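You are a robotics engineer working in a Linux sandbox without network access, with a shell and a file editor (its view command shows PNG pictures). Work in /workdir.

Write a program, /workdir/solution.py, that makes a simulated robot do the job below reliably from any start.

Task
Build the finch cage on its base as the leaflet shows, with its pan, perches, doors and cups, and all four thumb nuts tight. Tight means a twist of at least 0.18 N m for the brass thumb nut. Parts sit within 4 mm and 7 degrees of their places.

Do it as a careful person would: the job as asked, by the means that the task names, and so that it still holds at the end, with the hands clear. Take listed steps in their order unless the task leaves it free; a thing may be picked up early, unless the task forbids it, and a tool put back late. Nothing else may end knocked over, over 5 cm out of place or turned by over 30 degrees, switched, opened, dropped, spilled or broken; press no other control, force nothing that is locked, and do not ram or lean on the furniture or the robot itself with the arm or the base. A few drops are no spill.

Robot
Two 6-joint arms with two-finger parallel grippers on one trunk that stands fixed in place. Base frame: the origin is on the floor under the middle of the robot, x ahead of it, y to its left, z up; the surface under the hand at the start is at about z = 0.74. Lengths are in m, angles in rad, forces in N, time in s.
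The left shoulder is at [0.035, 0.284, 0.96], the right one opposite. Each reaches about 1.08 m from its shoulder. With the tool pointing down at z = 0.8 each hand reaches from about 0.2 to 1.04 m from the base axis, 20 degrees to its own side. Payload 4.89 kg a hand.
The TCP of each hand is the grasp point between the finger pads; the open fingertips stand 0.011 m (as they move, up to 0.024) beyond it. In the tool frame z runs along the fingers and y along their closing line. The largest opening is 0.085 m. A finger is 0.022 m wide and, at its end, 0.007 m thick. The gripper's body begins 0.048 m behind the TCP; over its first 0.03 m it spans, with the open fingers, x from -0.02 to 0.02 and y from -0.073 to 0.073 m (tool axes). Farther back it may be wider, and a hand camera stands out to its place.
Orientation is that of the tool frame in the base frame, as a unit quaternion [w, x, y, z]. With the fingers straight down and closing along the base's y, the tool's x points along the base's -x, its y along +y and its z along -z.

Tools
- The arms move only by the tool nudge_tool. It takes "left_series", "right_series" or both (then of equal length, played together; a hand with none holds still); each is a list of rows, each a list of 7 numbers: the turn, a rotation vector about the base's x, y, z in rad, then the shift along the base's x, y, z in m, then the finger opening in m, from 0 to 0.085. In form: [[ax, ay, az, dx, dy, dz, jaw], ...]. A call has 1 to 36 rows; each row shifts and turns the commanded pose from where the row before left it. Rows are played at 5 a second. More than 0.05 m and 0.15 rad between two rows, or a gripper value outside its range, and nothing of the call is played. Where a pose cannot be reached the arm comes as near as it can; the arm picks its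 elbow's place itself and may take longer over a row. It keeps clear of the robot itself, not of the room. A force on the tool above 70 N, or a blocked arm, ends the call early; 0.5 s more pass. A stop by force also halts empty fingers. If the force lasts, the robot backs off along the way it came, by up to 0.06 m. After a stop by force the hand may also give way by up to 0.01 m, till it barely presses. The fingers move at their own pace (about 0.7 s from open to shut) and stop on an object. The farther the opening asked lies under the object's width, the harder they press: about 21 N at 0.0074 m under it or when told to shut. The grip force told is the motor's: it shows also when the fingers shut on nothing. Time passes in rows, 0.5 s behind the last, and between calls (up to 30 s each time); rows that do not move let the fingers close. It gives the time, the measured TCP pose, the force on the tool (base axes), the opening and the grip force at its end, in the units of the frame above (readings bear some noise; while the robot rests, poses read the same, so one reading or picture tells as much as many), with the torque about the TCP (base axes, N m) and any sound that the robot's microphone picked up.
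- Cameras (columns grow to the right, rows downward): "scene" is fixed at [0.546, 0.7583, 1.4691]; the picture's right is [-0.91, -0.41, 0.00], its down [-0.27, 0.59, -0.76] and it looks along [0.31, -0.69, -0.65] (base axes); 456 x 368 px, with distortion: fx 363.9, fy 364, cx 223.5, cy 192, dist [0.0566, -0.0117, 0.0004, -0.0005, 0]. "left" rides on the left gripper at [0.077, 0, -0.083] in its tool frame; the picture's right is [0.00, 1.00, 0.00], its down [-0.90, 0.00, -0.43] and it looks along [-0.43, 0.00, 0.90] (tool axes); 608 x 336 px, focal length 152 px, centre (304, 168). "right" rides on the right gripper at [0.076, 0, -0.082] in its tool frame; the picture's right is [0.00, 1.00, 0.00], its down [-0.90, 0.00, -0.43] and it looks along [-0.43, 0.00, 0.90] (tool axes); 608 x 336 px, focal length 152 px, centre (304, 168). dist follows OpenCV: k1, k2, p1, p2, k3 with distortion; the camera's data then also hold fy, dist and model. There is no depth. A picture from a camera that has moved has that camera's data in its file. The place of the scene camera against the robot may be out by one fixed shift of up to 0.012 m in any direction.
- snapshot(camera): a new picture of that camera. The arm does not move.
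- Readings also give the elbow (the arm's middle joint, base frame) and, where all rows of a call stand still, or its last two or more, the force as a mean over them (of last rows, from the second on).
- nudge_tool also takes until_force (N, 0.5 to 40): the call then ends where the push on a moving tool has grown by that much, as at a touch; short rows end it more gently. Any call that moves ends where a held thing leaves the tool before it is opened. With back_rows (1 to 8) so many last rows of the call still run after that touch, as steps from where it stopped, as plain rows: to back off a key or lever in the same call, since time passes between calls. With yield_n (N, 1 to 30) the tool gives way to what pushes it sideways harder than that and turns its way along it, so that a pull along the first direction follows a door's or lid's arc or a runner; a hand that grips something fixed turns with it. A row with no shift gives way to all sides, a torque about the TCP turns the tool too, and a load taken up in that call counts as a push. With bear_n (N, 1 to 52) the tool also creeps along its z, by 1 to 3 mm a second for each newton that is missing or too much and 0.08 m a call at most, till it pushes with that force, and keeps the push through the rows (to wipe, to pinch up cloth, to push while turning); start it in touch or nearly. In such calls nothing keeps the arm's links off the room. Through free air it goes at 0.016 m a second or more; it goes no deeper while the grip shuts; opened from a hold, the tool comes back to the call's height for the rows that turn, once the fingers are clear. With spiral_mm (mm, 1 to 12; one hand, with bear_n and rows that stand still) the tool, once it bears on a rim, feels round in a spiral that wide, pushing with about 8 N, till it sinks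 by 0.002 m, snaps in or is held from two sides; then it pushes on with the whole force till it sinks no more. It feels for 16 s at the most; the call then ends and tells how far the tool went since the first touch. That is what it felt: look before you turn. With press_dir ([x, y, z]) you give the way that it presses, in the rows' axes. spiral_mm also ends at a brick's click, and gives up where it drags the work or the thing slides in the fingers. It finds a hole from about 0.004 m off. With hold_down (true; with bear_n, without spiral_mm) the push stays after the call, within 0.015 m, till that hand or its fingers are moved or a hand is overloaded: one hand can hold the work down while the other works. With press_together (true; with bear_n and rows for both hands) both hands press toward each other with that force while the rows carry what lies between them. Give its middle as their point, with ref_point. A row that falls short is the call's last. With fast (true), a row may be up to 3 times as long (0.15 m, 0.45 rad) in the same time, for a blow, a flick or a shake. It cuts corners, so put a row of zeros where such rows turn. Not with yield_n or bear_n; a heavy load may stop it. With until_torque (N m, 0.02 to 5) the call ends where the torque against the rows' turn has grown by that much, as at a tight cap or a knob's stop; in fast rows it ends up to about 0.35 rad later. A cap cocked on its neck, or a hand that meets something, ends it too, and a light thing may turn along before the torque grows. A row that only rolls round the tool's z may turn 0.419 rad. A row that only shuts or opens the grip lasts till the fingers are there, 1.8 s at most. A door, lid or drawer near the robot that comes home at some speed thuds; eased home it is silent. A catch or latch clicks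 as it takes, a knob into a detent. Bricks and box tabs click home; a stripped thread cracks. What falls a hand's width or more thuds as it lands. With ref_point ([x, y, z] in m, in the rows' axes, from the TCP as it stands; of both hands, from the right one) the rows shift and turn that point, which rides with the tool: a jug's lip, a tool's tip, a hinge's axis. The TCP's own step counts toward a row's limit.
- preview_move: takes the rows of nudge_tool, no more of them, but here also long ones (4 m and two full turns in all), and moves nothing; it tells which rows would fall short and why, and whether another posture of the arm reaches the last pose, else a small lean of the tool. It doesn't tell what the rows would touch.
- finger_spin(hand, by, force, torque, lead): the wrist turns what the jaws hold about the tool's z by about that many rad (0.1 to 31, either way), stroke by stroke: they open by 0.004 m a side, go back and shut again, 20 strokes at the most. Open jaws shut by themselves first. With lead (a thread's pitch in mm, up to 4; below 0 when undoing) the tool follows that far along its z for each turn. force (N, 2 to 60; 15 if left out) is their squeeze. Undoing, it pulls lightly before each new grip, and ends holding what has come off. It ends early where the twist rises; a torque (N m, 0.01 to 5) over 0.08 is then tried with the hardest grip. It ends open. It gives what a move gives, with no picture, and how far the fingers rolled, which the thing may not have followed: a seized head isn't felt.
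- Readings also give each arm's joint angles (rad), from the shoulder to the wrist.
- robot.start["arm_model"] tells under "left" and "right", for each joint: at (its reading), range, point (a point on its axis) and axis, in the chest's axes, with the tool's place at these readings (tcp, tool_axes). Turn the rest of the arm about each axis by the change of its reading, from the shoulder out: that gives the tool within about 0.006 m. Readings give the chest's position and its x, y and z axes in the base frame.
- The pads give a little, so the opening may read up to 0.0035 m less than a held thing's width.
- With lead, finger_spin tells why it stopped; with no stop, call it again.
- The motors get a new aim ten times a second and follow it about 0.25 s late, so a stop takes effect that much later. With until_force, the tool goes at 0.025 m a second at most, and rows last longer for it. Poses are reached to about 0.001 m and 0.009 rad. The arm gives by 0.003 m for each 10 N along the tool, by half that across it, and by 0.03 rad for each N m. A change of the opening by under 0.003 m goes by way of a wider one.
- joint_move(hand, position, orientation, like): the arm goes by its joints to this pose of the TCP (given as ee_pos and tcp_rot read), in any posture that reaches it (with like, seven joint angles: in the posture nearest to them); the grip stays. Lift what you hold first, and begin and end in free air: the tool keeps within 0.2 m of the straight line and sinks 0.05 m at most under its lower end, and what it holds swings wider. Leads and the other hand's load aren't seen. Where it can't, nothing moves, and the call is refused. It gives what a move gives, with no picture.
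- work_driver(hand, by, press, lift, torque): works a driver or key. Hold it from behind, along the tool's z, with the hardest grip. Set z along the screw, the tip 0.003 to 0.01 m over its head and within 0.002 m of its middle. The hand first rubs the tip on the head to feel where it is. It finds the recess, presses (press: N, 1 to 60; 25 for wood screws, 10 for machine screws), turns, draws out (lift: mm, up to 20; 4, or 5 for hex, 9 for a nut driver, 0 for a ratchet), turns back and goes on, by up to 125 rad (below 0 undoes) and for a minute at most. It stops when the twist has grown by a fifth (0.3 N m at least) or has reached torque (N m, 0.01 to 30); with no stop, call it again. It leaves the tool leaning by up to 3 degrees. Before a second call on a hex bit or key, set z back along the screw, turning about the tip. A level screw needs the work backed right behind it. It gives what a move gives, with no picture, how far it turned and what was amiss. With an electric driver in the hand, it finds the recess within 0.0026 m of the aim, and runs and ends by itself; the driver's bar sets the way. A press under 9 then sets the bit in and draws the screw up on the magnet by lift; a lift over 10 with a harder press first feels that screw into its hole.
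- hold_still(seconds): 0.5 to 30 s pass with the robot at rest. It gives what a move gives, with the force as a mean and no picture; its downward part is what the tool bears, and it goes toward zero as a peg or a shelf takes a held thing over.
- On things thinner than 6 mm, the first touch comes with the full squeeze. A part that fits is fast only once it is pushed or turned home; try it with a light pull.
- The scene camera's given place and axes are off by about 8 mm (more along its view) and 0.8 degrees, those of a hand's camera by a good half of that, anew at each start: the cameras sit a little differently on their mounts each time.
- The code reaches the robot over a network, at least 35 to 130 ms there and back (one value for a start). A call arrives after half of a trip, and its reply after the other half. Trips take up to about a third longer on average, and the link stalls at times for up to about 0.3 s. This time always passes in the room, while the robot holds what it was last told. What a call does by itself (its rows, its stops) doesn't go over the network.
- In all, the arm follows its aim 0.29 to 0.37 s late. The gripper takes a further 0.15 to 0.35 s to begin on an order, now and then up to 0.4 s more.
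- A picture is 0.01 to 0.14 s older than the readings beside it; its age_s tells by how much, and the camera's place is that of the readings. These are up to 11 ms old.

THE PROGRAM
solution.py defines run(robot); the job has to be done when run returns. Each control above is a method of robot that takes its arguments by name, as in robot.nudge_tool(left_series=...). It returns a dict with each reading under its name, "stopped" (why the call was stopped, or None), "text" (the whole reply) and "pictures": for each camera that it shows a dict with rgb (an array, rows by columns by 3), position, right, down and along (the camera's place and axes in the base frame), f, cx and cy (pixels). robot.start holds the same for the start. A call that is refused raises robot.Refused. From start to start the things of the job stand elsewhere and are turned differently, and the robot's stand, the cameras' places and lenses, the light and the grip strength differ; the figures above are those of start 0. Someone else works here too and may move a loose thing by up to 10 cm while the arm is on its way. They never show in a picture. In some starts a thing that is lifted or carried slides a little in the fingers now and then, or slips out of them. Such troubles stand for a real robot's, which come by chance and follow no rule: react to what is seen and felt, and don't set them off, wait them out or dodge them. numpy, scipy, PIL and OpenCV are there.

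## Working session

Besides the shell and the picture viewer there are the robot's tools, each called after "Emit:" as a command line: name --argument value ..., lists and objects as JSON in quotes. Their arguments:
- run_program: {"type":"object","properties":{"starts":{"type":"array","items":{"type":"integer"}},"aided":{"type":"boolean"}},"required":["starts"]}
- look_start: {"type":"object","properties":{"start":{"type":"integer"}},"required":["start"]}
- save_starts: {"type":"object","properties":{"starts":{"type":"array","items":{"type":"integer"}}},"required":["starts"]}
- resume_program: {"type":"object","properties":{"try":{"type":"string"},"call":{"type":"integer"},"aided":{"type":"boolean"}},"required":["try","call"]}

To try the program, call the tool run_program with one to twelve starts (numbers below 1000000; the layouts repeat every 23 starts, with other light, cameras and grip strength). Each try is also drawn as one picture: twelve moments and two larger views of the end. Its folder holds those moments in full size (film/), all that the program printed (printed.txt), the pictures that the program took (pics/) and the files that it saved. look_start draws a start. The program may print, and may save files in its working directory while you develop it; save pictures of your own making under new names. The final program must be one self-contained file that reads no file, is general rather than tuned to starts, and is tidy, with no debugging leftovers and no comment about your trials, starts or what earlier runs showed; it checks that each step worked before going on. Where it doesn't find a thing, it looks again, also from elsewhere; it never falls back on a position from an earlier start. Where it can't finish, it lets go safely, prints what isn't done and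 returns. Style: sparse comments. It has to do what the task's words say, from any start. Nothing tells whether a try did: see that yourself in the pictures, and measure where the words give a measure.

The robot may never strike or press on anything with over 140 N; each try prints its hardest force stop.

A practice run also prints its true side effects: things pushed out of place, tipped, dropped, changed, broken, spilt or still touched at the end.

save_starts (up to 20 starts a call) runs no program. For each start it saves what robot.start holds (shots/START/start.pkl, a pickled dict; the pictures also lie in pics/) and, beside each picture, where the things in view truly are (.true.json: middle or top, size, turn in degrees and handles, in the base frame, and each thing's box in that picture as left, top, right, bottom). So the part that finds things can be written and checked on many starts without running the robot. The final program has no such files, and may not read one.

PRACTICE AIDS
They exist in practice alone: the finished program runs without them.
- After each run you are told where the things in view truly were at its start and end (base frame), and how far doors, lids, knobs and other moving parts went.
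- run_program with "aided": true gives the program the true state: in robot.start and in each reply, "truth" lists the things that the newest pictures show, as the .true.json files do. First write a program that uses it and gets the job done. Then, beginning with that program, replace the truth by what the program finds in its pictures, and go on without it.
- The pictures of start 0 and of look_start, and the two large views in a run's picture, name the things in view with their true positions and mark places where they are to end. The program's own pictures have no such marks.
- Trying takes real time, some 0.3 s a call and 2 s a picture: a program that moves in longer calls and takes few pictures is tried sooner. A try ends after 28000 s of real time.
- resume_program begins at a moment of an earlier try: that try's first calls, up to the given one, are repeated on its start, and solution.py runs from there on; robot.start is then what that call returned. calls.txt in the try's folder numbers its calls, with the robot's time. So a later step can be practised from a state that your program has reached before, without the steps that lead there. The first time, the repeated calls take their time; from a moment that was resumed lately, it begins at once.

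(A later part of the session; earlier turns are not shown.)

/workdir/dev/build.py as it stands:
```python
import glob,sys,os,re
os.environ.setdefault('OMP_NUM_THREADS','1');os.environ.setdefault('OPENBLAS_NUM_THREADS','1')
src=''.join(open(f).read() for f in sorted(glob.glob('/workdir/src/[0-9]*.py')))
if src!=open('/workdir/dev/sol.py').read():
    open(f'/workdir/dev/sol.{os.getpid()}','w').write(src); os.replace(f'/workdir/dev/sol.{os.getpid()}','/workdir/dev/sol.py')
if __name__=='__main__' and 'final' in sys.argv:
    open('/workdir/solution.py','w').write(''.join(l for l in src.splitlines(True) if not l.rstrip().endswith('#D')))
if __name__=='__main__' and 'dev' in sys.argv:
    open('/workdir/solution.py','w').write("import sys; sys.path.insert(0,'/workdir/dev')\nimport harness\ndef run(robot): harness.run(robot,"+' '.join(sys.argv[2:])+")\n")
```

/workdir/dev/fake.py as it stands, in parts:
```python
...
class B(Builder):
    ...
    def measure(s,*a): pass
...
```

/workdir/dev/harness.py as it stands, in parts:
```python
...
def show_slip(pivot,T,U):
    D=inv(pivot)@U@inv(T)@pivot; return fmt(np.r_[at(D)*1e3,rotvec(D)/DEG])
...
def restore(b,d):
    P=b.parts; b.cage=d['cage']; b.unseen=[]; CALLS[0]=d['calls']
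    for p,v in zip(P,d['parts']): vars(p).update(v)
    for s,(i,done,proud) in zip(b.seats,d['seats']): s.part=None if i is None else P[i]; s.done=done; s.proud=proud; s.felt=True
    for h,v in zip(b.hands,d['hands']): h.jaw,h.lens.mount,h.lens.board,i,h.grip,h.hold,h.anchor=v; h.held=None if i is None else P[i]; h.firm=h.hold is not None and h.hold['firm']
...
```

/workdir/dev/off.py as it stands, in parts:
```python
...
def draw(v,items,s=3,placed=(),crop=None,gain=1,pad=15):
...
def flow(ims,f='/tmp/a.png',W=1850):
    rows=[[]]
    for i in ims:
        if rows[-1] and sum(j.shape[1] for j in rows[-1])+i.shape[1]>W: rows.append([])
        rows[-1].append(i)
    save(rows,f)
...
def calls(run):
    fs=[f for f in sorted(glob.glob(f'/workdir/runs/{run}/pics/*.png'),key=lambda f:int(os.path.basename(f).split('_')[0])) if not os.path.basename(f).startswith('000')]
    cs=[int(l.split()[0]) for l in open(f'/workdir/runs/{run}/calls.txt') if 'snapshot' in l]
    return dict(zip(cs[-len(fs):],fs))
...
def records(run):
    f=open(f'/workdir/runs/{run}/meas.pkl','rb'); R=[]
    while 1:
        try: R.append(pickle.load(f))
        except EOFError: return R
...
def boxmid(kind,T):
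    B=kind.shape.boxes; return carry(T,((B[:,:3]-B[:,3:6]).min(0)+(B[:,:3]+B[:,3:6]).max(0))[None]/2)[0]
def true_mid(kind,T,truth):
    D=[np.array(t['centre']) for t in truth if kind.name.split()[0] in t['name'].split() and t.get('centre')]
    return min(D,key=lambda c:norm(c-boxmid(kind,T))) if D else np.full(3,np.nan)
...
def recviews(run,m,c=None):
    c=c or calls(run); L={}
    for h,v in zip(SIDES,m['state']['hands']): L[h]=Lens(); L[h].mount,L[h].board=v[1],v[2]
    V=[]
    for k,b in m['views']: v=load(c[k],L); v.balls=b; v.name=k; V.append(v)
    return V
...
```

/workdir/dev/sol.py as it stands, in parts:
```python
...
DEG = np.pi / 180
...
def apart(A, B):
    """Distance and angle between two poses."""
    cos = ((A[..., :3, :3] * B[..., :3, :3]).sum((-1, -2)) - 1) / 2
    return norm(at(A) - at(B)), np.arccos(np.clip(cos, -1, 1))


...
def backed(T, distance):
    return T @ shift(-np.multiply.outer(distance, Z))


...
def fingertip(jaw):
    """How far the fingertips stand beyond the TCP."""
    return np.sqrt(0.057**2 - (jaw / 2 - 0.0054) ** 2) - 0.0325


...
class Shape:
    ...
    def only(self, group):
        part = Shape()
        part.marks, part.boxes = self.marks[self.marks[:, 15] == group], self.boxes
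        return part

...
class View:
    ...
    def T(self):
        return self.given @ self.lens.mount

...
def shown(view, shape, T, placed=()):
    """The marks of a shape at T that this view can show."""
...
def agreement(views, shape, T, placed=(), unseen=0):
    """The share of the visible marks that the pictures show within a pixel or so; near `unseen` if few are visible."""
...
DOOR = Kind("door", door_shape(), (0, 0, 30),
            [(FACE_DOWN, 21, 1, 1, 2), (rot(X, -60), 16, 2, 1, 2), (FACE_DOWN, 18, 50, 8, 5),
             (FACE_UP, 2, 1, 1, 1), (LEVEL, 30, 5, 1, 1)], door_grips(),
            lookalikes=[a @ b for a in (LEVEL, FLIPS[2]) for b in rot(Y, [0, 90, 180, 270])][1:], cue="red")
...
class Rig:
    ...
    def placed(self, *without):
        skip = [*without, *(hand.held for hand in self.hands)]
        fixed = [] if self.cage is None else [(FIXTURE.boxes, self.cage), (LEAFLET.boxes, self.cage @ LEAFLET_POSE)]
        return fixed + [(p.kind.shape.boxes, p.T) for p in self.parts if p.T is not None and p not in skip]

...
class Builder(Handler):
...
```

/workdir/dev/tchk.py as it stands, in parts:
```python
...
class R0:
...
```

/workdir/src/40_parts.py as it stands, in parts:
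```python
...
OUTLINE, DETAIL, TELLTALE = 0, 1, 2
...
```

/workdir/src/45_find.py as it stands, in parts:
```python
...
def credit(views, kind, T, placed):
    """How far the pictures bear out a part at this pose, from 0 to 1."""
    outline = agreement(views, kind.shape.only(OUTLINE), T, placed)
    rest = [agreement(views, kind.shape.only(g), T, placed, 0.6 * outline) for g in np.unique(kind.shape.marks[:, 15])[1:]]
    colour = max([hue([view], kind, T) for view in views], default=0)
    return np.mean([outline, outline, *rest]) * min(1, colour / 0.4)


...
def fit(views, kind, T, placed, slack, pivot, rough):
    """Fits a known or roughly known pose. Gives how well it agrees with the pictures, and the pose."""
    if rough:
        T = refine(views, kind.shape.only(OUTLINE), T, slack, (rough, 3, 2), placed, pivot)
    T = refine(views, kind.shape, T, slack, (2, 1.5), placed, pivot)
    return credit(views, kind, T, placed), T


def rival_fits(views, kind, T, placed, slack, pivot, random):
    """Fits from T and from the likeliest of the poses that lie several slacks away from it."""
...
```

```bash
cd /workdir/dev; cat mplay.py; sed -n 1,80p off.py
```

```text
from tchk import *
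for run in sys.argv[1:]:
    c=calls(run); old={int(l.split()[0]):l.split('E')[-1].strip() for l in open(f'/workdir/runs/{run}/log.txt') if ' inhand ' in l}; n=0
    for m in records(run):
        if len(m['views'])<2: continue
        b=Builder(R0); harness.restore(b,m['state']); h=[h for h in b.hands if h.name==m['hand']][0]; h.T,h.width,h.firm=m['T'],m['width'],True; k=h.held.kind
        b.measure(h,recviews(run,m,c)); U=h.T@h.grip; e=(boxmid(k,U)-true_mid(k,U,m['truth']))*1e3; n+=1
        try: o=np.array(eval(old[m['call']]))
        except: o=np.zeros(3)
        if max(norm(e),norm(o))>4.5 or not h.firm: print(run[-2:],m['call'],k.name,'old',o,'new',e.round(),'' if h.firm else 'ASKEW',flush=True)
    print(run,n)
# offline helpers
import build,json,glob,os,sys,time,pickle
from sol import *
cv2.setNumThreads(1)
np.set_printoptions(precision=2,suppress=True,linewidth=200)
def loadpic(f):
    d=json.load(open(f[:-4]+'.json'));d['rgb']=cv2.imread(f)[...,::-1].copy();return d
def load(f,lens,jaw=0.085):
    d=loadpic(f);h='left' if 'left' in os.path.basename(f) else 'right'
    tool=pose(np.array([d[k] for k in ('right','down','along')]).T,d['position'])@inv(CAMERA);v=View(d,lens[h],gripper_balls(tool,jaw));v.hand=h;v.tool=tool;v.name=os.path.basename(f).split('_')[0];return v
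def views(run,ids=None,mount=None,lens=None,jaw=0.085):
    if lens is None:
        lens={h:Lens() for h in SIDES}
        for h in SIDES:
            if mount: lens[h].mount=mount[h]
    fs=[f for f in sorted(glob.glob(f'/workdir/runs/{run}/pics/*.png'),key=lambda f:(int(os.path.basename(f).split('_')[0]),f)) if 'scene' not in f and (ids is None or int(os.path.basename(f).split('_')[0]) in ids)]
    return [load(f,lens,jaw) for f in fs]
def draw(v,items,s=3,placed=(),crop=None,gain=1,pad=15):
    im=cv2.resize(v.rgb[...,::-1],None,fx=s,fy=s,interpolation=cv2.INTER_CUBIC);U=[]
    if gain!=1: im=(255*(im/255.)**(1/gain)).astype(np.uint8)
    for k,(sh,T) in enumerate(items):
        m=shown(v,sh,T,placed)
        if not len(m):continue
        uv=trace(v,m,inv(v.T)@T)[0];U.append(uv)
        for u in uv: cv2.circle(im,tuple(((u+.5)*s*4-2).round().astype(int).tolist()),4,[(0,255,0),(255,0,255),(255,255,0)][k%3],-1,cv2.LINE_AA,2)
    if crop=='auto':
        if not U: return im[:10,:10]
        U=np.vstack(U);crop=[*np.maximum(U.min(0)-pad,0),*(U.max(0)+pad)]
    if crop is not None: x0,y0,x1,y1=[int(c*s) for c in crop];im=im[y0:y1,x0:x1]
    im=im[::-1,::-1].copy();cv2.putText(im,str(getattr(v,'name','')),(3,14),0,0.5,(0,255,255),1);return im
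def save(rows,f='/tmp/a.png'):
    def pad(i,h,w): return cv2.copyMakeBorder(i,0,h-i.shape[0],0,w-i.shape[1],0)
    rows=[np.hstack([pad(i,max(j.shape[0] for j in r),i.shape[1]+4) for i in r]) for r in rows]
    cv2.imwrite(f,np.vstack([pad(r,r.shape[0]+4,max(j.shape[1] for j in rows)) for r in rows]))
def flow(ims,f='/tmp/a.png',W=1850):
    rows=[[]]
    for i in ims:
        if rows[-1] and sum(j.shape[1] for j in rows[-1])+i.shape[1]>W: rows.append([])
        rows[-1].append(i)
    save(rows,f)
def rect(v,T,r1,r2,s=5,g=10,gain=1,ax=(X,Y)):
    a,b=np.meshgrid(np.arange(r1[0],r1[1],1/s),np.arange(r2[1],r2[0],-1/s))
    uv=v.project(carry(T,(a[...,None]*ax[0]+b[...,None]*ax[1])*MM)).astype(np.float32);im=cv2.remap(v.rgb[...,::-1],uv[...,0],uv[...,1],cv2.INTER_CUBIC)
    im=(255*(im/255.)**(1/gain)).astype(np.uint8)
    for x in range(int(np.ceil(r1[0]/g))*g,r1[1],g):
        U=int((x-r1[0])*s)
        if x%(2*g)==0 or s*g>45:cv2.putText(im,str(x),(U-10,12),0,0.4,(0,255,0),1)
        for y in range(int(np.ceil(r2[0]/g))*g,r2[1],g):
            V=int((r2[1]-y)*s);cv2.drawMarker(im,(U,V),(0,255,0),cv2.MARKER_CROSS,4);cv2.putText(im,str(y),(0,V+4),0,0.4,(0,255,0),1)
    return im
def trueC(n):
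    c=[x for x in truth(n) if 'pan' in x['name']][0]['centre']; return np.array([c[0]+.165,c[1],.752])
def truth(n):
    import alltruth; return alltruth.truth(n%23)
def prep(run,n=None):
    V=views(run,ids=range(66 if int(run[:3])>=15 else 999))[:n+2*(int(run[:3])>=15)]; f=f'/tmp/cal_{run}.pkl'
    if os.path.exists(f):
        C,M=pickle.load(open(f,'rb'))
        for v in V: v.lens.mount=M[v.hand]
    else:
        C,s=find_base(V[2:6] if int(run[:3])>=15 else V[:4],np.random.default_rng(0)); C=calibrate(V,C,.6,(5,3,2)); C=calibrate(V,C,.3,(2,1.5))
        pickle.dump((C,{v.hand:v.lens.mount for v in V}),open(f,'wb'))
    learn_board_colour(V,C); return V,C
def calls(run):
    fs=[f for f in sorted(glob.glob(f'/workdir/runs/{run}/pics/*.png'),key=lambda f:int(os.path.basename(f).split('_')[0])) if not os.path.basename(f).startswith('000')]
    cs=[int(l.split()[0]) for l in open(f'/workdir/runs/{run}/calls.txt') if 'snapshot' in l]
    return dict(zip(cs[-len(fs):],fs))
def ckstate(run,call=None):
    ck=pickle.load(open(f'/workdir/runs/{run}/ck.pkl','rb')); k=max(c for c in ck if call is None or c<=call or c==min(ck)); d=ck[k][1]
    L={}
    for h,v in zip(SIDES,d['hands']): L[h]=Lens(); L[h].mount,L[h].board=v[1],v[2]
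    return d['cage'],L,d
def records(run):
    f=open(f'/workdir/runs/{run}/meas.pkl','rb'); R=[]
    while 1:
        try: R.append(pickle.load(f))
        except EOFError: return R
KINDS=[k for k,n in KIT.items() for _ in range(n)]
def boxmid(kind,T):
    B=kind.shape.boxes; return carry(T,((B[:,:3]-B[:,3:6]).min(0)+(B[:,:3]+B[:,3:6]).max(0))[None]/2)[0]
```

```bash
cd /workdir; sed -n 95,294p src/30_vision.py
```

```text
            maps.append(halved((255 * power / (power + CONTRAST**2)).astype(np.uint8)))
        return np.stack(maps, 1)

    def evidence(self, cell):
        """Blurred lines in cells of so many pixels, less the clutter around them."""
        if cell not in self.maps:
            maps = self.lines
            while maps.shape[-1] * cell > self.size[0]:
                maps = halved(maps)
            maps = np.array([[cv2.GaussianBlur(m, (0, 0), 0.6) for m in group] for group in maps], np.float32)
            clutter = np.array([cv2.GaussianBlur(m, (0, 0), 2) for m in maps.mean(1)])
            maps = ((maps - 0.6 * clutter[:, None]) / 2.01).astype(np.int8).reshape(2 * BINS, *maps.shape[2:])
            clear = cv2.resize(self.clear, maps.shape[:0:-1], interpolation=cv2.INTER_NEAREST)
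            maps[:, np.pad(clear[1:-1, 1:-1], 1) == 0] = UNSEEN
            self.maps[cell] = maps
        return self.maps[cell]

    def cue(self, name):
        """How much each pixel looks like mesh, or like a colour set against the board's own."""
        if name not in self.maps:
            if name == "mesh":
                wires = np.array([cv2.GaussianBlur(m, (0, 0), 2.5) for m in self.lines[WIRE]])
                crossing = np.max([np.minimum(wires, np.roll(wires, k, 0)).max(0) for k in (4, 5, 6)], 0)
                value = cv2.resize(crossing, self.size.tolist()) / 70 - 0.1
            else:
                weights, low, high = COLOURS[name]
                value = ((self.tones - self.lens.board) @ weights - low) / (high - low)
                if name == "yellow":
                    value = np.maximum(value, 0.3 * (self.rgb[..., 1] > 245))  # brass may glare white
            self.maps[name] = (255 * np.clip(value, 0, 1)).astype(np.uint8)
        return self.maps[name]


def trace(view, marks, T):
    """Where marks fall in the picture if T takes them to the camera's frame: pixels, normals,
    half widths and whether they face the camera."""
    R = np.swapaxes(T[..., :3, :3], -1, -2)
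    points, along = carry(T, marks[:, :3]), marks[:, 3:6] @ R
    side = np.cross(along, unit(points))
    facing = (((marks[:, 6:9] @ R) * points).sum(-1) <= 0) | (((marks[:, 9:12] @ R) * points).sum(-1) <= 0)
    facing &= (norm(side) > 0.25) & (points[..., 2] > 0.015)
    side = unit(side)
    uv, flank = view.pixels(points), view.pixels(points + side * marks[:, 13:14])
    normal = unit(side[..., :2])
    width = abs(((flank - uv) * normal).sum(-1))
    return np.where(marks[:, 12:13] == FLANK, flank, uv), normal, width, facing


def shown(view, shape, T, placed=()):
    """The marks of a shape at T that this view can show."""
    points = carry(T, shape.marks[:, :3])
    points = points + unit(at(view.T) - points) * abs(shape.marks[:, 13:14]) * 2
    to_eye = unit(at(inv(T) @ view.T) - shape.marks[:, :3])
    slant = np.minimum(*((shape.marks[:, k:k + 3] * to_eye).sum(1) for k in (6, 9)))
    seen = trace(view, shape.marks, inv(view.T) @ T)[3] & ~((0 < slant) & (slant < GRAZING))
    seen[seen] = view.sees(points[seen], Solids([(shape.boxes, T), *placed]))
    return shape.marks[seen]


def profiles(view, marks, T, offsets):
    """How much each mark looks like itself at these pixel offsets across it."""
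    uv, normal, width, _ = trace(view, marks, T)
    wire = np.isin(marks[:, 12:13], (WIRE, GROOVE))

    def slope(extra, aside):
        middle = uv + aside * normal[:, ::-1] * (1, -1)
        a, b = (view.sample(view.tones, middle[:, None] + normal[:, None] * (offsets + extra + s)[..., None])
                for s in both(0.5))
        return b - a

    half = np.hypot(width, 0.8)[:, None] * wire
    a, b, c, d = (slope(extra, aside) for extra in both(half) for aside in both(1.2))
    crosswise = np.minimum(*(np.where(wire, -1, 1) * (p * q).sum(-1) for p, q in ((a, d), (b, c))))
    flanks = np.sqrt(np.maximum((a * b).sum(-1), 0) * np.maximum((c * d).sum(-1), 0))
    response = np.sqrt(np.maximum(crosswise, np.clip(width[:, None] - 1, 0, 0.5) * flanks))
    dark = ((a + b)[..., 0] < 0) & ((c + d)[..., 0] > 0)
    return uv, normal, response * (dark | (marks[:, 12:13] != GROOVE))


def peaks(view, marks, T, reach, keep=4):
    """The best few places across each mark: their offsets and strengths (0 to 1)."""
    offsets = np.arange(-reach - 0.5, reach + 0.75, 0.5)
    uv, normal, curve = profiles(view, marks, T, offsets)
    before, mid, after = curve[:, :-2], curve[:, 1:-1], curve[:, 2:]
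    where = offsets[1:-1] + np.clip(0.25 * (after - before) / (2 * mid - before - after + 1e-9), -0.3, 0.3)
    strength = np.where((mid > before) & (mid >= after), mid, 0)
    best = np.argsort(-strength, 1)[:, :keep]
    strength = np.take_along_axis(strength, best, 1)
    strength = strength**2 / (strength**2 + CONTRAST**2) * np.sqrt(strength / (strength[:, :1] + 1e-9))
    return uv, normal, np.take_along_axis(where, best, 1), strength


def align(sights, slack, reaches):
    """Fits parameters, each expected within its slack of zero, so that marks lie on what the
    pictures show. A sight is (view, function from parameters to marks and their camera-frame pose)."""
    x = np.zeros(len(slack))
    for reach in reaches if sights else ():
        rows = []
        for view, model in sights:
            marks, T = model(x * slack)
            uv, normal, where, strength = peaks(view, marks, T, reach)
            moves = [((trace(view, *model((x + step) * slack))[0] - uv) * normal).sum(1) / 0.01
                     for step in 0.01 * np.eye(len(x))]
            rows.append((np.array(moves).T, where, strength, marks[:, 14]))
        J, where, strength, weight = (np.concatenate(column) for column in zip(*rows))
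        dx = np.zeros(len(x))
        for sigma in np.geomspace(0.55 * reach, max(0.2 * reach, 0.35), 10):
            odds = strength * np.exp(-0.5 * ((where - (J @ dx)[:, None]) / sigma) ** 2)
            total = odds.sum(1) + 1e-9
            w = weight * total / (total + 0.25) / (2 * sigma) ** 2
            information = (J.T * w) @ J + np.eye(len(x))
            dx = np.linalg.solve(information, (J.T * w) @ ((odds * where).sum(1) / total) - x)
        x = x + dx
    return x * slack


def agreement(views, shape, T, placed=(), unseen=0):
    """The share of the visible marks that the pictures show within a pixel or so; near `unseen` if few are visible."""
    found = total = 0
    for view in views:
        marks = shown(view, shape, T, placed)
        if len(marks):
            _, _, where, strength = peaks(view, marks, inv(view.T) @ T, 2)
            found += marks[:, 14] @ (strength * np.exp(-0.5 * (where / 0.7) ** 2)).max(1)
            total += marks[:, 14].sum()
    lacking = max(0.25 * shape.marks[:, 14].sum() - total, 0)
    return (found + unseen * lacking) / (total + lacking)


def refine(views, shape, T, slack, reaches, placed, pivot):
    """Improves the pose T. Slack is in mm and degrees along the axes of the pose pivot."""
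    rest = inv(pivot) @ T
    sights = []
    for view in views:
        marks, lead = shown(view, shape, T, placed), inv(view.T) @ pivot
        if len(marks):
            sights.append((view, lambda x, marks=marks, lead=lead: (marks, lead @ twist(x) @ rest)))
    return pivot @ twist(align(sights, np.array(slack) * MM_DEG, reaches)) @ rest


def likeness(views, marks, poses, cell):
    """A quick score for many poses at once."""
    if len(poses) > 1000:
        return np.concatenate([likeness(views, marks, poses[i:i + 1000], cell) for i in range(0, len(poses), 1000)])
    marks = marks.astype(np.float32)
    points, along, n1, n2 = (marks[:, k:k + 3].T for k in (0, 3, 6, 9))
    layer, flank = np.int32(BINS) * np.isin(marks[:, 12], (WIRE, GROOVE)), marks[:, 13] * (marks[:, 12] == FLANK)
    found = total = 0
    for view in views:
        maps, f, centre = view.evidence(cell), view.f / cell, ((view.centre + 0.5) / cell).tolist()
        T = inv(view.T) @ poses
        eye, T = at(inv(T)).astype(np.float32), T.astype(np.float32)
        x, y, z = (T[:, k, :3] @ points + T[:, k, 3:] for k in range(3))
        dx, dy, dz = (T[:, k, :3] @ along for k in range(3))
        nx, ny = y * dz - z * dy, z * dx - x * dz
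        if flank.any():
            out = flank / (np.sqrt(nx * nx + ny * ny) + 1e-9)
            x, y = x + out * nx, y + out * ny
        scale = float(f) / np.maximum(z, 1e-3)
        u = np.clip(x * scale + centre[0], 0, maps.shape[2] - 1).astype(np.int32)
        v = np.clip(y * scale + centre[1], 0, maps.shape[1] - 1).astype(np.int32)
        direction = (np.arctan2(ny, nx) * (BINS / np.pi) + (BINS + 0.5)).astype(np.int32) % BINS
        value = maps.take(((layer + direction) * maps.shape[1] + v) * maps.shape[2] + u)
        facing = (eye @ n1 >= (points * n1).sum(0)) | (eye @ n2 >= (points * n2).sum(0))
        seen = facing & (value != UNSEEN)
        found = found + (seen * value) @ marks[:, 14]
        total = total + 0.6 * (seen @ marks[:, 14]) + 0.4 * (facing @ marks[:, 14])
    return found / np.maximum(total, 1) / 127


def climb(judge, poses, middle, jitter, random, cells, keep):
    """Lets the most promising poses wander to where judge(poses, cell) likes them better. Jitter
    is the first step in mm and degrees along the world's axes. Gives poses and scores, best first."""
    scores = judge(poses, cells[0])
    for k, cell in enumerate(cells):
        poses = poses[np.argsort(-scores)[:20 * keep]]
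        crowding = np.tril(cdist(*[at(poses @ middle)] * 2) < 0.02, -1).sum(1)
        poses = poses[crowding < max(2, 0.4 * keep * 0.7**k)][:max(4, int(keep * 0.7**k))]
        steps = random.normal(size=(len(poses) * 40, 6)) * jitter * MM_DEG * 0.7**k
        steps[::40] = 0
        poses = np.repeat(poses, 40, 0)
        poses = about(at(poses @ middle), twist(steps)) @ poses
        scores = judge(poses, cell)
        best = scores.reshape(-1, 40).argmax(1) + np.arange(0, len(poses), 40)
        poses, scores = poses[best], scores[best]
    order = np.argsort(-scores)
    return poses[order], scores[order]


def vote(views, cue, points, solids=None):
    """The mean of a cue over the pictures of each point, near pictures counting most."""
    found = total = np.zeros(points.shape[:-1])
    for view in views:
        uv = view.project(points)
        u, v = np.moveaxis(np.clip(uv + 0.5, 0, view.size - 1).astype(int), -1, 0)
        weight = view.clear[v // 4, u // 4] * view.inside(uv) * (0.3 / np.maximum(norm(points - at(view.T)), 0.2)) ** 4
        if solids:
            weight[weight > 0] *= ~solids.hide(at(view.T), points[weight > 0])
        found, total = found + weight * view.cue(cue)[v, u] / 255, total + weight
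    return found / (total + 0.15)
```

```bash
cd /workdir/dev; sed -n 80,120p off.py; head -30 tchk.py; sed -n '/^def fit(/,/^def settle/p' ../src/45_find.py; python3 - <<E
from tchk import *
run='027_start61'; c=calls(run)
m=[m for m in records(run) if m['call']==405][0]
b=Builder(R0); harness.restore(b,m['state']); h=[h for h in b.hands if h.name==m['hand']][0]; h.T,h.width,h.firm=m['T'],m['width'],True; k=h.held.kind
V=recviews(run,m,c); A=h.T@h.anchor
b.measure(h,V); U=h.T@h.grip
print((boxmid(k,A)-true_mid(k,A,m['truth']))*1e3,(boxmid(k,U)-true_mid(k,U,m['truth']))*1e3)
print([agreement([v],k.shape,T,b.placed()) for v in V for T in (A,U)],[len(shown(v,k.shape,T,b.placed())) for v in V for T in (A,U)],len(k.shape.marks))
flow([draw(v,[(k.shape,A),(k.shape,U)],5,b.placed(),'auto') for v in V])
E
```

```text
    B=kind.shape.boxes; return carry(T,((B[:,:3]-B[:,3:6]).min(0)+(B[:,:3]+B[:,3:6]).max(0))[None]/2)[0]
def true_mid(kind,T,truth):
    D=[np.array(t['centre']) for t in truth if kind.name.split()[0] in t['name'].split() and t.get('centre')]
    return min(D,key=lambda c:norm(c-boxmid(kind,T))) if D else np.full(3,np.nan)
def boxes(v,im,B,T,s,col=(0,255,255)):
    sg=grid((-1,1),(-1,1),(-1,1))
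    for b in B:
        P=carry(T,b[:3]+sg*b[3:6])
        if carry(inv(v.T),P)[:,2].min()<.02 or b[3:6].max()>.1: continue
        U=(v.size-1-v.project(P)+.5)*s
        for i in range(8):
            for j in range(i):
                if (sg[i]!=sg[j]).sum()==1: cv2.line(im,tuple(U[i].astype(int).tolist()),tuple(U[j].astype(int).tolist()),col,1,cv2.LINE_AA)
    return im
def recviews(run,m,c=None):
    c=c or calls(run); L={}
    for h,v in zip(SIDES,m['state']['hands']): L[h]=Lens(); L[h].mount,L[h].board=v[1],v[2]
    V=[]
    for k,b in m['views']: v=load(c[k],L); v.balls=b; v.name=k; V.append(v)
    return V
def recplaced(m):
    d=m['state']; C=d['cage']; held=[h[3] for h in d['hands']]
    return [(FIXTURE.boxes,C),(LEAFLET.boxes,C@LEAFLET_POSE)]+[(k.shape.boxes,p['T']) for i,(k,p) in enumerate(zip(KINDS,d['parts'])) if p['T'] is not None and i not in held]
def drawq(v,sh,T,P=(),s=5,pad=12):
    im=cv2.resize(v.rgb[...,::-1],None,fx=s,fy=s,interpolation=cv2.INTER_CUBIC); m=shown(v,sh,T,P)
    if not len(m): return im[:9,:9]
    uv,_,w,st=peaks(v,m,inv(v.T)@T,2); q=(st*np.exp(-.5*(w/.7)**2)).max(1)
    for u,a in zip(uv,q): cv2.circle(im,tuple(((u+.5)*s*4-2).round().astype(int).tolist()),8,(0,255,0) if a>.55 else (0,255,255) if a>.3 else (0,0,255),-1,cv2.LINE_AA,2)
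    x0,y0,x1,y1=[int(c*s) for c in [*np.maximum(uv.min(0)-pad,0),*(uv.max(0)+pad)]]; return im[y0:y1,x0:x1][::-1,::-1].copy()
from off import *
import harness,re
class R0:
    start=pickle.load(open('/workdir/shots/0/start.pkl','rb')); Refused=RuntimeError
harness.QUIET=True; harness.F=open('/dev/null','w')
def checks(run):
    c=calls(run); ck=pickle.load(open(f'/workdir/runs/{run}/ck.pkl','rb'))
    for l in open(f'/workdir/runs/{run}/log.txt'):
        m=re.match(r'(\d+) check ([a-z ]+) \d',l)
        if not m: continue
        n=int(m[1]); later=[k for k in ck if k>=n]
        b=Builder(R0); harness.restore(b,ck[min(later) if later else max(ck)][1]); seat=[s for s in b.seats if s.name==m[2]][0]
        if seat.part is None: seat.part=[p for p in b.parts if p.kind is seat.kind and not p.built][0]
        V=[load(c[k],{h.name:h.lens for h in b.hands},.04) for k in sorted(k for k in c if k<=n)[-2:]]
        if V[0].hand!=V[1].hand:
            for v,w in (V,V[::-1]):
                B=np.vstack([v.balls,gripper_balls(w.tool,.04),arm_balls(SIDES[w.hand],w.tool)]); v.balls=B[carry(inv(v.given),B[:,:3])[:,2]>0]
        yield n,b,seat,V,l.split('E')[-1].strip()
if __name__=='__main__':
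  for run in sys.argv[1:]:
    for n,b,seat,V,E in checks(run):
        kind,T=seat.kind,b.target(seat); P=b.placed(seat.part); piv=shift(kind.centre(T))
        s,U=fit(V,kind,T,P,kind.play,piv,3); R=[r for r in rival_fits(V,kind,T,P,2*kind.play*[1,1,1,.5,.5,.5],piv,b.random) if norm(kind.centre(r[1])-kind.centre(T))>.004]
        r,W=max(R,key=lambda r:r[0]) if R else (0,T)
        if r>s-.03 or s<.45: print(run[-2:],n,seat.name,'%.2f'%s,((kind.centre(U)-kind.centre(T))*1e3).round(1),'rival %.2f'%r,((kind.centre(W)-kind.centre(T))*1e3).round(1),'E',E,flush=True)
def fit(views, kind, T, placed, slack, pivot, rough):
    """Fits a known or roughly known pose. Gives how well it agrees with the pictures, and the pose."""
    if rough:
        T = refine(views, kind.shape.only(OUTLINE), T, slack, (rough, 3, 2), placed, pivot)
    T = refine(views, kind.shape, T, slack, (2, 1.5), placed, pivot)
    return credit(views, kind, T, placed), T


def rival_fits(views, kind, T, placed, slack, pivot, random):
    """Fits from T and from the likeliest of the poses that lie several slacks away from it."""
    poses = pivot @ twist(random.normal(size=(3000, 6)) * 3 * slack * MM_DEG) @ inv(pivot) @ T
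    starts = [T]
    for U in poses[np.argsort(-likeness(views, kind.outline, poses, 4))[:100]]:
        if len(starts) < 9 and all(kind.unlike(U, start) > 0.003 for start in starts):
            starts.append(U)
    return [fit(views, kind, start, placed, slack, pivot, 5) for start in starts]


def settle(views, kind, T, placed, slack):
[-0.86 -0.02  0.27] [ 3.02  0.04 -4.39]
[np.float64(0.4873853988697653), np.float64(0.5367634973045057), np.float64(0.49212774113265334), np.float64(0.5388182374521111)] [98, 98, 67, 70] 148
```

View /tmp/a.png

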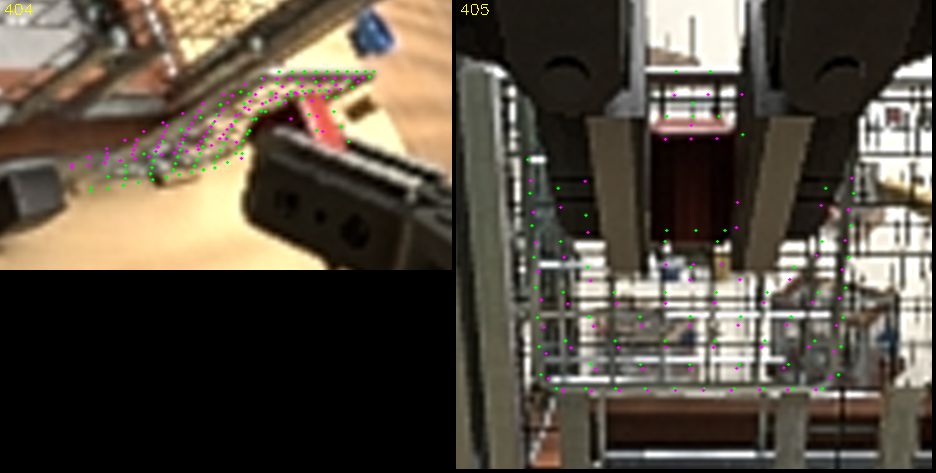

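```bash
cd /workdir/dev; sed -n '/^def credit(/,/^def fit/p' ../src/45_find.py; sed -n '/^def door_shape/,/^def /p' ../src/40_parts.py; python3 - <<E
from tchk import *
run='027_start61'; c=calls(run)
m=[m for m in records(run) if m['call']==405][0]
b=Builder(R0); harness.restore(b,m['state']); h=[h for h in b.hands if h.name==m['hand']][0]; h.T,h.width,h.firm=m['T'],m['width'],True; k=h.held.kind
V=recviews(run,m,c); A=h.T@h.anchor; P=b.placed()
pivot = backed(h.T, PAD * MM - fingertip(h.width)); rock=0.1 if h.hold['flat'] else 2
snug=np.array([0.3, 0.5, 0.3, rock, 0.2 + rock, rock])
print(rock,credit(V,k,A,P),agreement(V,k.shape,A,P))
for r in (0,3):
    s,T=fit(V,k,A,P,snug,pivot,r); print(r,s,agreement(V,k.shape,T,P),harness.show_slip(pivot,A,T))
for s,T in rival_fits(V,k,A,P,np.array([2, 0.5, 2, rock, 3, rock]),pivot,b.random): print('%.2f %.2f'%(s,agreement(V,k.shape,T,P)),harness.show_slip(pivot,A,T),[round(agreement(V,k.shape.only(g),T,P),2) for g in (OUTLINE,TELLTALE)])
E
```

```text
def credit(views, kind, T, placed):
    """How far the pictures bear out a part at this pose, from 0 to 1."""
    outline = agreement(views, kind.shape.only(OUTLINE), T, placed)
    rest = [agreement(views, kind.shape.only(g), T, placed, 0.6 * outline) for g in np.unique(kind.shape.marks[:, 15])[1:]]
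    colour = max([hue([view], kind, T) for view in views], default=0)
    return np.mean([outline, outline, *rest]) * min(1, colour / 0.4)


def true_to_type(views, kind, T, placed):
    """Of the poses with the same outline, the one whose telltale features the pictures show."""
    if len(kind.lookalikes) == 1:
        return T
    telltale, solids = kind.shape.only(TELLTALE), Solids(placed)

    def merit(U):
        sunk_or_afloat = max(abs(solids.gaps(moved_balls(U, kind.balls), 0.005).min()) - 0.002, 0)
        colour = np.mean([hue([view], kind, U) for view in views])
        return agreement(views, telltale, U, placed) + colour - 30 * sunk_or_afloat

    return max(T @ kind.lookalikes, key=merit)


def fit(views, kind, T, placed, slack, pivot, rough):
def door_shape():
    s = Shape(6)
    s.wire((-28.8, 0, 1.2), (28.8, 0, 1.2), (28.8, 0, 58.8), (-28.8, 0, 58.8), (-28.8, 0, 1.2), radius=1.2)
    s.solid(both(30), both(1.2), (0, 60), MESH)
    s.group = DETAIL
    for k in 9.5 * np.arange(-2.5, 3):
        s.wire((k, 0, 6.25), (k, 0, 53.75), radius=0.5, weight=0.5, count=5)
        s.wire((-23.75, 0, 30 + k), (23.75, 0, 30 + k), radius=0.5, weight=0.5, count=5)
    s.group = TELLTALE
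    s.spacing = 4
    s.block(both(6.7), (1.2, 20.6), (35.6, 51.7))
    s.spots = grid(both(4), (3, 12), (38, 50)) * MM
    return s


def perch_shape():
0.1 0.4578612229126206 0.4893089995466797
0 0.5068348925555785 0.5011152366125572 [0.1 0.5 0.1 -0.0 0.0 0.0]
3 0.3261775116983747 0.5083539253953918 [0.3 1.0 0.1 -0.0 0.0 -0.0]
0.46 0.60 [1.3 1.0 1.2 -0.0 -3.0 -0.0] [np.float64(0.65), np.float64(0.8)]
0.47 0.61 [1.5 1.6 1.1 0.6 -4.4 0.5] [np.float64(0.65), np.float64(0.76)]
0.57 0.57 [1.1 -0.1 10.9 0.3 -19.4 0.4] [np.float64(0.58), np.float64(0.59)]
0.42 0.51 [1.1 -0.4 14.5 -0.3 -17.7 0.3] [np.float64(0.55), np.float64(0.43)]
0.57 0.56 [2.6 0.8 5.9 0.6 -7.0 -0.1] [np.float64(0.6), np.float64(0.66)]
0.42 0.52 [0.6 0.5 14.9 -0.1 -17.1 0.3] [np.float64(0.56), np.float64(0.49)]
0.51 0.55 [4.5 0.6 9.8 0.3 -24.4 -0.1] [np.float64(0.64), np.float64(0.54)]
0.54 0.54 [-0.4 -0.4 7.8 -0.2 -14.9 0.5] [np.float64(0.59), np.float64(0.47)]
0.35 0.54 [-0.3 0.9 2.7 0.2 -0.9 -0.5] [np.float64(0.58), np.float64(0.61)]
```

```bash
cd /workdir/dev; sed -n '/^def hue(/,/^def credit/p' ../src/45_find.py; grep -n "COLOURS" -A3 ../src/30_vision.py | head -12; grep -n "spots" ../src/*.py | cut -c1-170; ls ../runs/*/meas.pkl | wc -l; grep -h "inhand" -B0 ../runs/02[4-7]*/log.txt | grep -c SLID
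```

```text
def hue(views, kind, T):
    """How well the coloured bits of a part show their colour."""
    if not len(kind.shape.spots):
        return np.ones(T.shape[:-2])
    return vote(views, kind.cue, carry(T, kind.shape.spots)).mean(-1)


def credit(views, kind, T, placed):
8:COLOURS = {"red": ((0, 1.4, -0.9), 0.15, 0.5), "yellow": ((0, -0.5, 1), 0.08, 0.5), "blue": ((0, -0.5, -1), 0.5, 1.1)}
9-
10-
11-class Lens:
--
120:                weights, low, high = COLOURS[name]
121-                value = ((self.tones - self.lens.board) @ weights - low) / (high - low)
122-                if name == "yellow":
123-                    value = np.maximum(value, 0.3 * (self.rgb[..., 1] > 245))  # brass may glare white
../src/20_shape.py:16:        self.spots = np.zeros((0, 3))  # points that show the part's colour
../src/20_shape.py:69:        self.spots = np.vstack([self.spots, at(rot(Z, np.arange(count) * 360 / count) @ mm(radius, 0, z))])
../src/40_parts.py:135:    s.spots = grid(both(4), (3, 12), (38, 50)) * MM
../src/42_kinds.py:113:        spots = sorted(grid(range(-2, 3), range(-2, 3)), key=lambda spot: norm(spot * (bias, 1)))
../src/42_kinds.py:114:        self.probes = self.slop * np.array(spots[:3] + spots[:1] + spots[3:13])
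../src/45_find.py:96:    if not len(kind.shape.spots):
../src/45_find.py:98:    return vote(views, kind.cue, carry(T, kind.shape.spots)).mean(-1)
../src/45_find.py:176:    spots, spread = seeds(views, kind, cage, placed, near)
../src/45_find.py:178:    for xy in spots:
../src/70_handle.py:185:        spots = part.kind.resting(self.cage, xy, self.random, part.kind.rests)
../src/70_handle.py:186:        spots = spots @ self.random.choice(part.kind.lookalikes, len(xy)) @ self.random.choice(part.kind.twins, len(xy))
../src/70_handle.py:187:        lowest = carry(inv(self.cage) @ spots, part.kind.balls[:, :3])[..., 2].min(1)
../src/70_handle.py:188:        tools = shift((0.003 - lowest)[:, None] * Z) @ spots @ inv(hand.grip)
../src/70_handle.py:191:        cost += 30 * part.kind.centre(tools @ hand.grip)[:, 2] - spots[:, 2, 2] + 3 * norm(xy - MEETING_POINTS[0, :2])
27
118
```

```bash
cd /workdir/dev; head -5 ../runs/027_start61/calls.txt | cut -c1-250; sed -n 11,75p ../src/30_vision.py; cat > /tmp/dcol.py <<E
import sys; sys.path.insert(0,'/workdir/dev')
from tchk import *
import sol
oh=sol.hue
for run in sys.argv[1:]:
    run=os.path.basename(run); c=calls(run)
    for m in records(run):
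        if len(m['views'])<2: continue
        b=Builder(R0)
        try: harness.restore(b,m['state'])
        except Exception as e: break
        h=[h for h in b.hands if h.name==m['hand']][0]; h.T,h.width,h.firm=m['T'],m['width'],True; k=h.held.kind
        if k is not DOOR or h.width>.02: continue
        V=recviews(run,m,c); g=h.grip; o=[]; A=h.T@h.anchor
        for f in (oh,lambda v,k,T: np.ones(T.shape[:-2])):
            sol.hue=f; h.grip=g; b.random=np.random.default_rng(1); b.measure(h,V); U=h.T@h.grip; o.append(((boxmid(k,U)-true_mid(k,U,m['truth']))*1e3).round()); o.append(round(apart(U,A)[1]/DEG))
        print(run,m['call'],'hue',[round(float(oh([v],k,A)),2) for v in V],'anchor',((boxmid(k,A)-true_mid(k,A,m['truth']))*1e3).round(),*o,flush=True)
E
(python3 /tmp/dcol.py ../runs/02[567]* > /tmp/d1.txt 2>&1 &) ; timeout 400 python3 /tmp/dcol.py ../runs/02[234]* > /tmp/d2.txt 2>&1; cat /tmp/d1.txt /tmp/d2.txt | cut -c1-140
```

```text
1 0.1 s snapshot
2 0.3 s snapshot
3 2.6 s nudge_tool
4 2.8 s snapshot
5 5.2 s nudge_tool
class Lens:
    """What is learnt about a hand camera: how it sits on its mount and how it shows the board."""

    def __init__(self):
        self.mount, self.board = np.eye(4), np.zeros(3)


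def evenly_sharp(image):
    """Brings the pictures of soft and of crisp cameras to about the same sharpness."""
    grey = image.mean(2)
    fine, coarse = (np.hypot(*np.gradient(g)) for g in (grey, cv2.GaussianBlur(grey, (0, 0), 1.5)))
    strong = coarse >= np.quantile(coarse, 0.99)
    gain = np.clip(8 * (2 * coarse[strong].mean() / (fine[strong].mean() + 1e-6) - 1), -0.3, 2.6)
    image = image + float(gain) * (image - cv2.GaussianBlur(image, (0, 0), 0.9))
    return np.maximum(cv2.GaussianBlur(image, (0, 0), 0.5), -10)


def halved(maps):
    maps = np.maximum(maps[..., :-1:2], maps[..., 1::2])
    return np.maximum(maps[..., :-1:2, :], maps[..., 1::2, :])


class View:
    """One picture of a hand camera, with the robot's balls that may hide things in it."""

    def __init__(self, picture, lens, balls):
        self.lens = lens
        axes = Rotation.from_matrix(np.array([picture[k] for k in ("right", "down", "along")]).T)
        self.given = pose(axes.as_matrix(), picture["position"])
        self.balls = balls[carry(inv(self.given), balls[:, :3])[:, 2] > 0]
        self.f, self.centre = picture["f"], np.array([picture["cx"], picture["cy"]]) - 0.5
        self.rgb = np.asarray(picture["rgb"])
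        self.size = np.array(self.rgb.shape[1::-1])
        self.tones = np.log(evenly_sharp(self.rgb.astype(np.float32)) + 40) @ TONES.T
        self.maps = {}

    @property
    def T(self):
        return self.given @ self.lens.mount

    def pixels(self, local):
        return self.centre + self.f * local[..., :2] / np.maximum(local[..., 2:], 1e-3)

    def project(self, points):
        return self.pixels(carry(inv(self.T), points))

    def rays(self, uv):
        uv = np.asarray(uv, float)
        return unit(np.concatenate([(uv - self.centre) / self.f, np.ones_like(uv[..., :1])], -1)) @ self.T[:3, :3].T

    def inside(self, uv, border=3):
        return ((uv > border) & (uv < self.size - 1 - border)).all(-1)

    def sees(self, points, solids=None):
        eye = at(self.T)
        seen = self.inside(self.project(points))
        seen[seen] = ~behind_balls(eye, points[seen], self.balls)
        if solids and seen.any():
            seen[seen] = ~solids.hide(eye, points[seen])
        return seen

    def sample(self, image, uv):
        uv = uv.astype(np.float32)
        return cv2.remap(image, uv[..., 0], uv[..., 1], cv2.INTER_CUBIC, borderMode=cv2.BORDER_REPLICATE)

025_start47 359 hue [0.2, 0.61] anchor [-1. -0. -0.] [-0. -0. -1.] 1 [-0. -0. -1.] 1
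025_start47 392 hue [0.15, 0.55] anchor [-1.  0. -1.] [-1. -0. -0.] 6 [-1. -0. -0.] 6
025_start55 378 hue [0.16, 0.53] anchor [-2. -0.  0.] [-1. -0.  0.] 1 [-1. -0.  0.] 1
025_start55 415 hue [0.11, 0.28] anchor [-1.  0. -0.] [ 0.  0. -1.] 1 [ 0.  0. -1.] 1
025_start56 359 hue [0.0, 0.45] anchor [-1.  0. -1.] [-1.  0. -1.] 0 [-1.  0. -1.] 0
025_start56 392 hue [0.0, 0.5] anchor [-0. -1. -2.] [-1. -0. -2.] 0 [-1. -0. -2.] 0
025_start65 394 hue [0.14, 0.46] anchor [ 1. -1.  0.] [ 0. -1. -1.] 2 [ 0. -1. -1.] 2
025_start65 427 hue [0.23, 0.73] anchor [-0. -0.  0.] [ 0. -1. -1.] 3 [ 0. -1. -1.] 3
027_start49 324 hue [0.19, 0.35] anchor [-1.  0.  0.] [-2.  0.  0.] 0 [-2.  0.  0.] 0
027_start49 357 hue [0.28, 0.34] anchor [-1.  0.  1.] [ 0.  0. -1.] 1 [ 0.  0. -1.] 1
027_start50 319 hue [0.16, 0.54] anchor [-1. -0.  0.] [-1. -0. -0.] 0 [-1. -0. -0.] 0
027_start50 352 hue [0.0, 0.35] anchor [ 0. -0. -0.] [-0. -0. -1.] 0 [-0. -0. -1.] 0
022_start10 410 hue [0.14, 0.43] anchor [ 1. -0.  1.] [ 1. -0.  1.] 0 [ 1. -0.  1.] 0
022_start10 442 hue [0.03, 0.45] anchor [-3. -0. -0.] [-0. -0. -2.] 0 [-0. -0. -2.] 0
022_start18 334 hue [0.27, 0.61] anchor [ 1. -0. -1.] [ 0.  0. -0.] 0 [ 0.  0. -0.] 0
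022_start18 376 hue [0.04, 0.51] anchor [0. 0. 1.] [-1.  0. -0.] 0 [-1.  0. -0.] 0
022_start20 324 hue [0.0, 0.39] anchor [-1. -0. -0.] [-2. -1. -0.] 3 [-2. -1. -0.] 3
022_start20 358 hue [0.03, 0.53] anchor [-1.  1. -1.] [ 1.  0. -1.] 1 [ 1.  0. -1.] 1
022_start8 417 hue [0.13, 0.43] anchor [-1.  1. -1.] [-1.  1. -1.] 0 [-1.  1. -1.] 0
022_start8 450 hue [0.0, 0.27] anchor [ 0. -0.  0.] [-3. -0. -2.] 1 [-0. -0.  1.] 0
023_start25 526 hue [0.17, 0.62] anchor [ 0. -0.  0.] [ 1. -0. -2.] 1 [ 1. -0. -2.] 1
023_start25 558 hue [0.02, 0.83] anchor [-4. -0.  2.] [ 3. -0.  1.] 7 [ 3. -0.  1.] 7
023_start25 575 hue [0.01, 0.27] anchor [0. 0. 5.] [ 5.  0. -0.] 1 [-0. -0.  4.] 0
023_start25 596 hue [0.04, 0.27] anchor [ 1. -0.  4.] [ 1. -0. -0.] 10 [ 0. -0.  5.] 0
023_start34 329 hue [0.19, 0.48] anchor [-0. -0. -1.] [-0. -0. -1.] 0 [-0. -0. -1.] 0
023_start34 362 hue [0.13, 0.69] anchor [-1. -0. -0.] [-1. -0. -1.] 0 [-1. -0. -1.] 0
Traceback (most recent call last):
  File "/tmp/dcol.py", line 7, in <module>
    for m in records(run):
             ~~~~~~~^^^^^
  File "/workdir/dev/off.py", line 74, in records
    f=open(f'/workdir/runs/{run}/meas.pkl','rb'); R=[]
FileNotFoundError: [Errno 2] No such file or directory: '/workdir/runs/023_start36/meas.pkl'
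```

```bash
cd /workdir/dev; timeout 400 python3 /tmp/dcol.py $(dirname ../runs/024*/meas.pkl) > /tmp/d2.txt 2>&1; sleep 15; tail -n +13 /tmp/d1.txt; cat /tmp/d2.txt | cut -c1-140
```

```text
027_start51 334 hue [0.07, 0.34] anchor [-1.  0.  0.] [-1. -0. -3.] 2 [-1. -0. -0.] 0
027_start51 372 hue [0.24, 0.42] anchor [-0. -0.  1.] [-0. -0.  0.] 5 [-0. -0.  0.] 5
027_start61 405 hue [0.18, 0.37] anchor [-1. -0.  0.] [10.  0. -5.] 19 [-0.  0. -1.] 3
027_start61 424 hue [0.24, 0.94] anchor [-1. -0.  0.] [-0.  0. -1.] 3 [-0.  0. -1.] 3
027_start61 472 hue [0.05, 0.26] anchor [-0. -0.  1.] [-1. -0. -2.] 3 [-1.  0.  1.] 0
024_start36 323 hue [0.0, 0.59] anchor [-0. -0. -0.] [ 0. -0. -0.] 0 [ 0. -0. -0.] 0
024_start36 340 hue [0.0, 0.48] anchor [-0.  1. -1.] [ 0.  1. -1.] 0 [ 0.  1. -1.] 0
024_start36 359 hue [0.0, 0.6] anchor [-0.  0.  0.] [ 1.  0. -1.] 0 [ 1.  0. -1.] 0
024_start36 392 hue [0.19, 0.59] anchor [-1.  0.  0.] [ 1.  0. -1.] 1 [ 1.  0. -1.] 1
024_start42 596 hue [0.22, 0.49] anchor [-0. -0.  0.] [-0. -0.  0.] 0 [-0. -0.  0.] 0
024_start42 634 hue [0.56, 0.15] anchor [-3.  0.  3.] [-3.  0.  4.] 0 [-3.  0.  4.] 0
024_start42 651 hue [0.56, 0.24] anchor [-3. -1.  3.] [ 1. -1. -1.] 0 [ 1. -1. -1.] 0
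024_start42 671 hue [0.57, 0.24] anchor [-2.  0.  3.] [ 1. -0. -2.] 1 [ 1. -0. -2.] 1
024_start42 693 hue [0.47, 0.19] anchor [-3. -0.  3.] [ 2. -1. -1.] 2 [ 2. -1. -1.] 2
024_start42 741 hue [0.71, 0.0] anchor [ 2. -0.  1.] [ 1. -0.  0.] 1 [ 1. -0.  0.] 1
024_start45 313 hue [0.23, 0.56] anchor [ 0. -1. -1.] [-0. -1. -0.] 0 [-0. -1. -0.] 0
024_start45 331 hue [0.14, 0.45] anchor [ 0. -1. -1.] [-0. -0. -0.] 0 [-0. -0. -0.] 0
024_start45 364 hue [0.03, 0.52] anchor [ 1.  0. -1.] [-0. -0. -2.] 0 [-0. -0. -2.] 0
024_start46 304 hue [0.81, 0.12] anchor [ 0.  0. -0.] [1. 0. 0.] 3 [1. 0. 0.] 3
024_start46 340 hue [0.16, 0.58] anchor [ 0. -0. -0.] [ 0. -0. -0.] 0 [ 0. -0. -0.] 0
```

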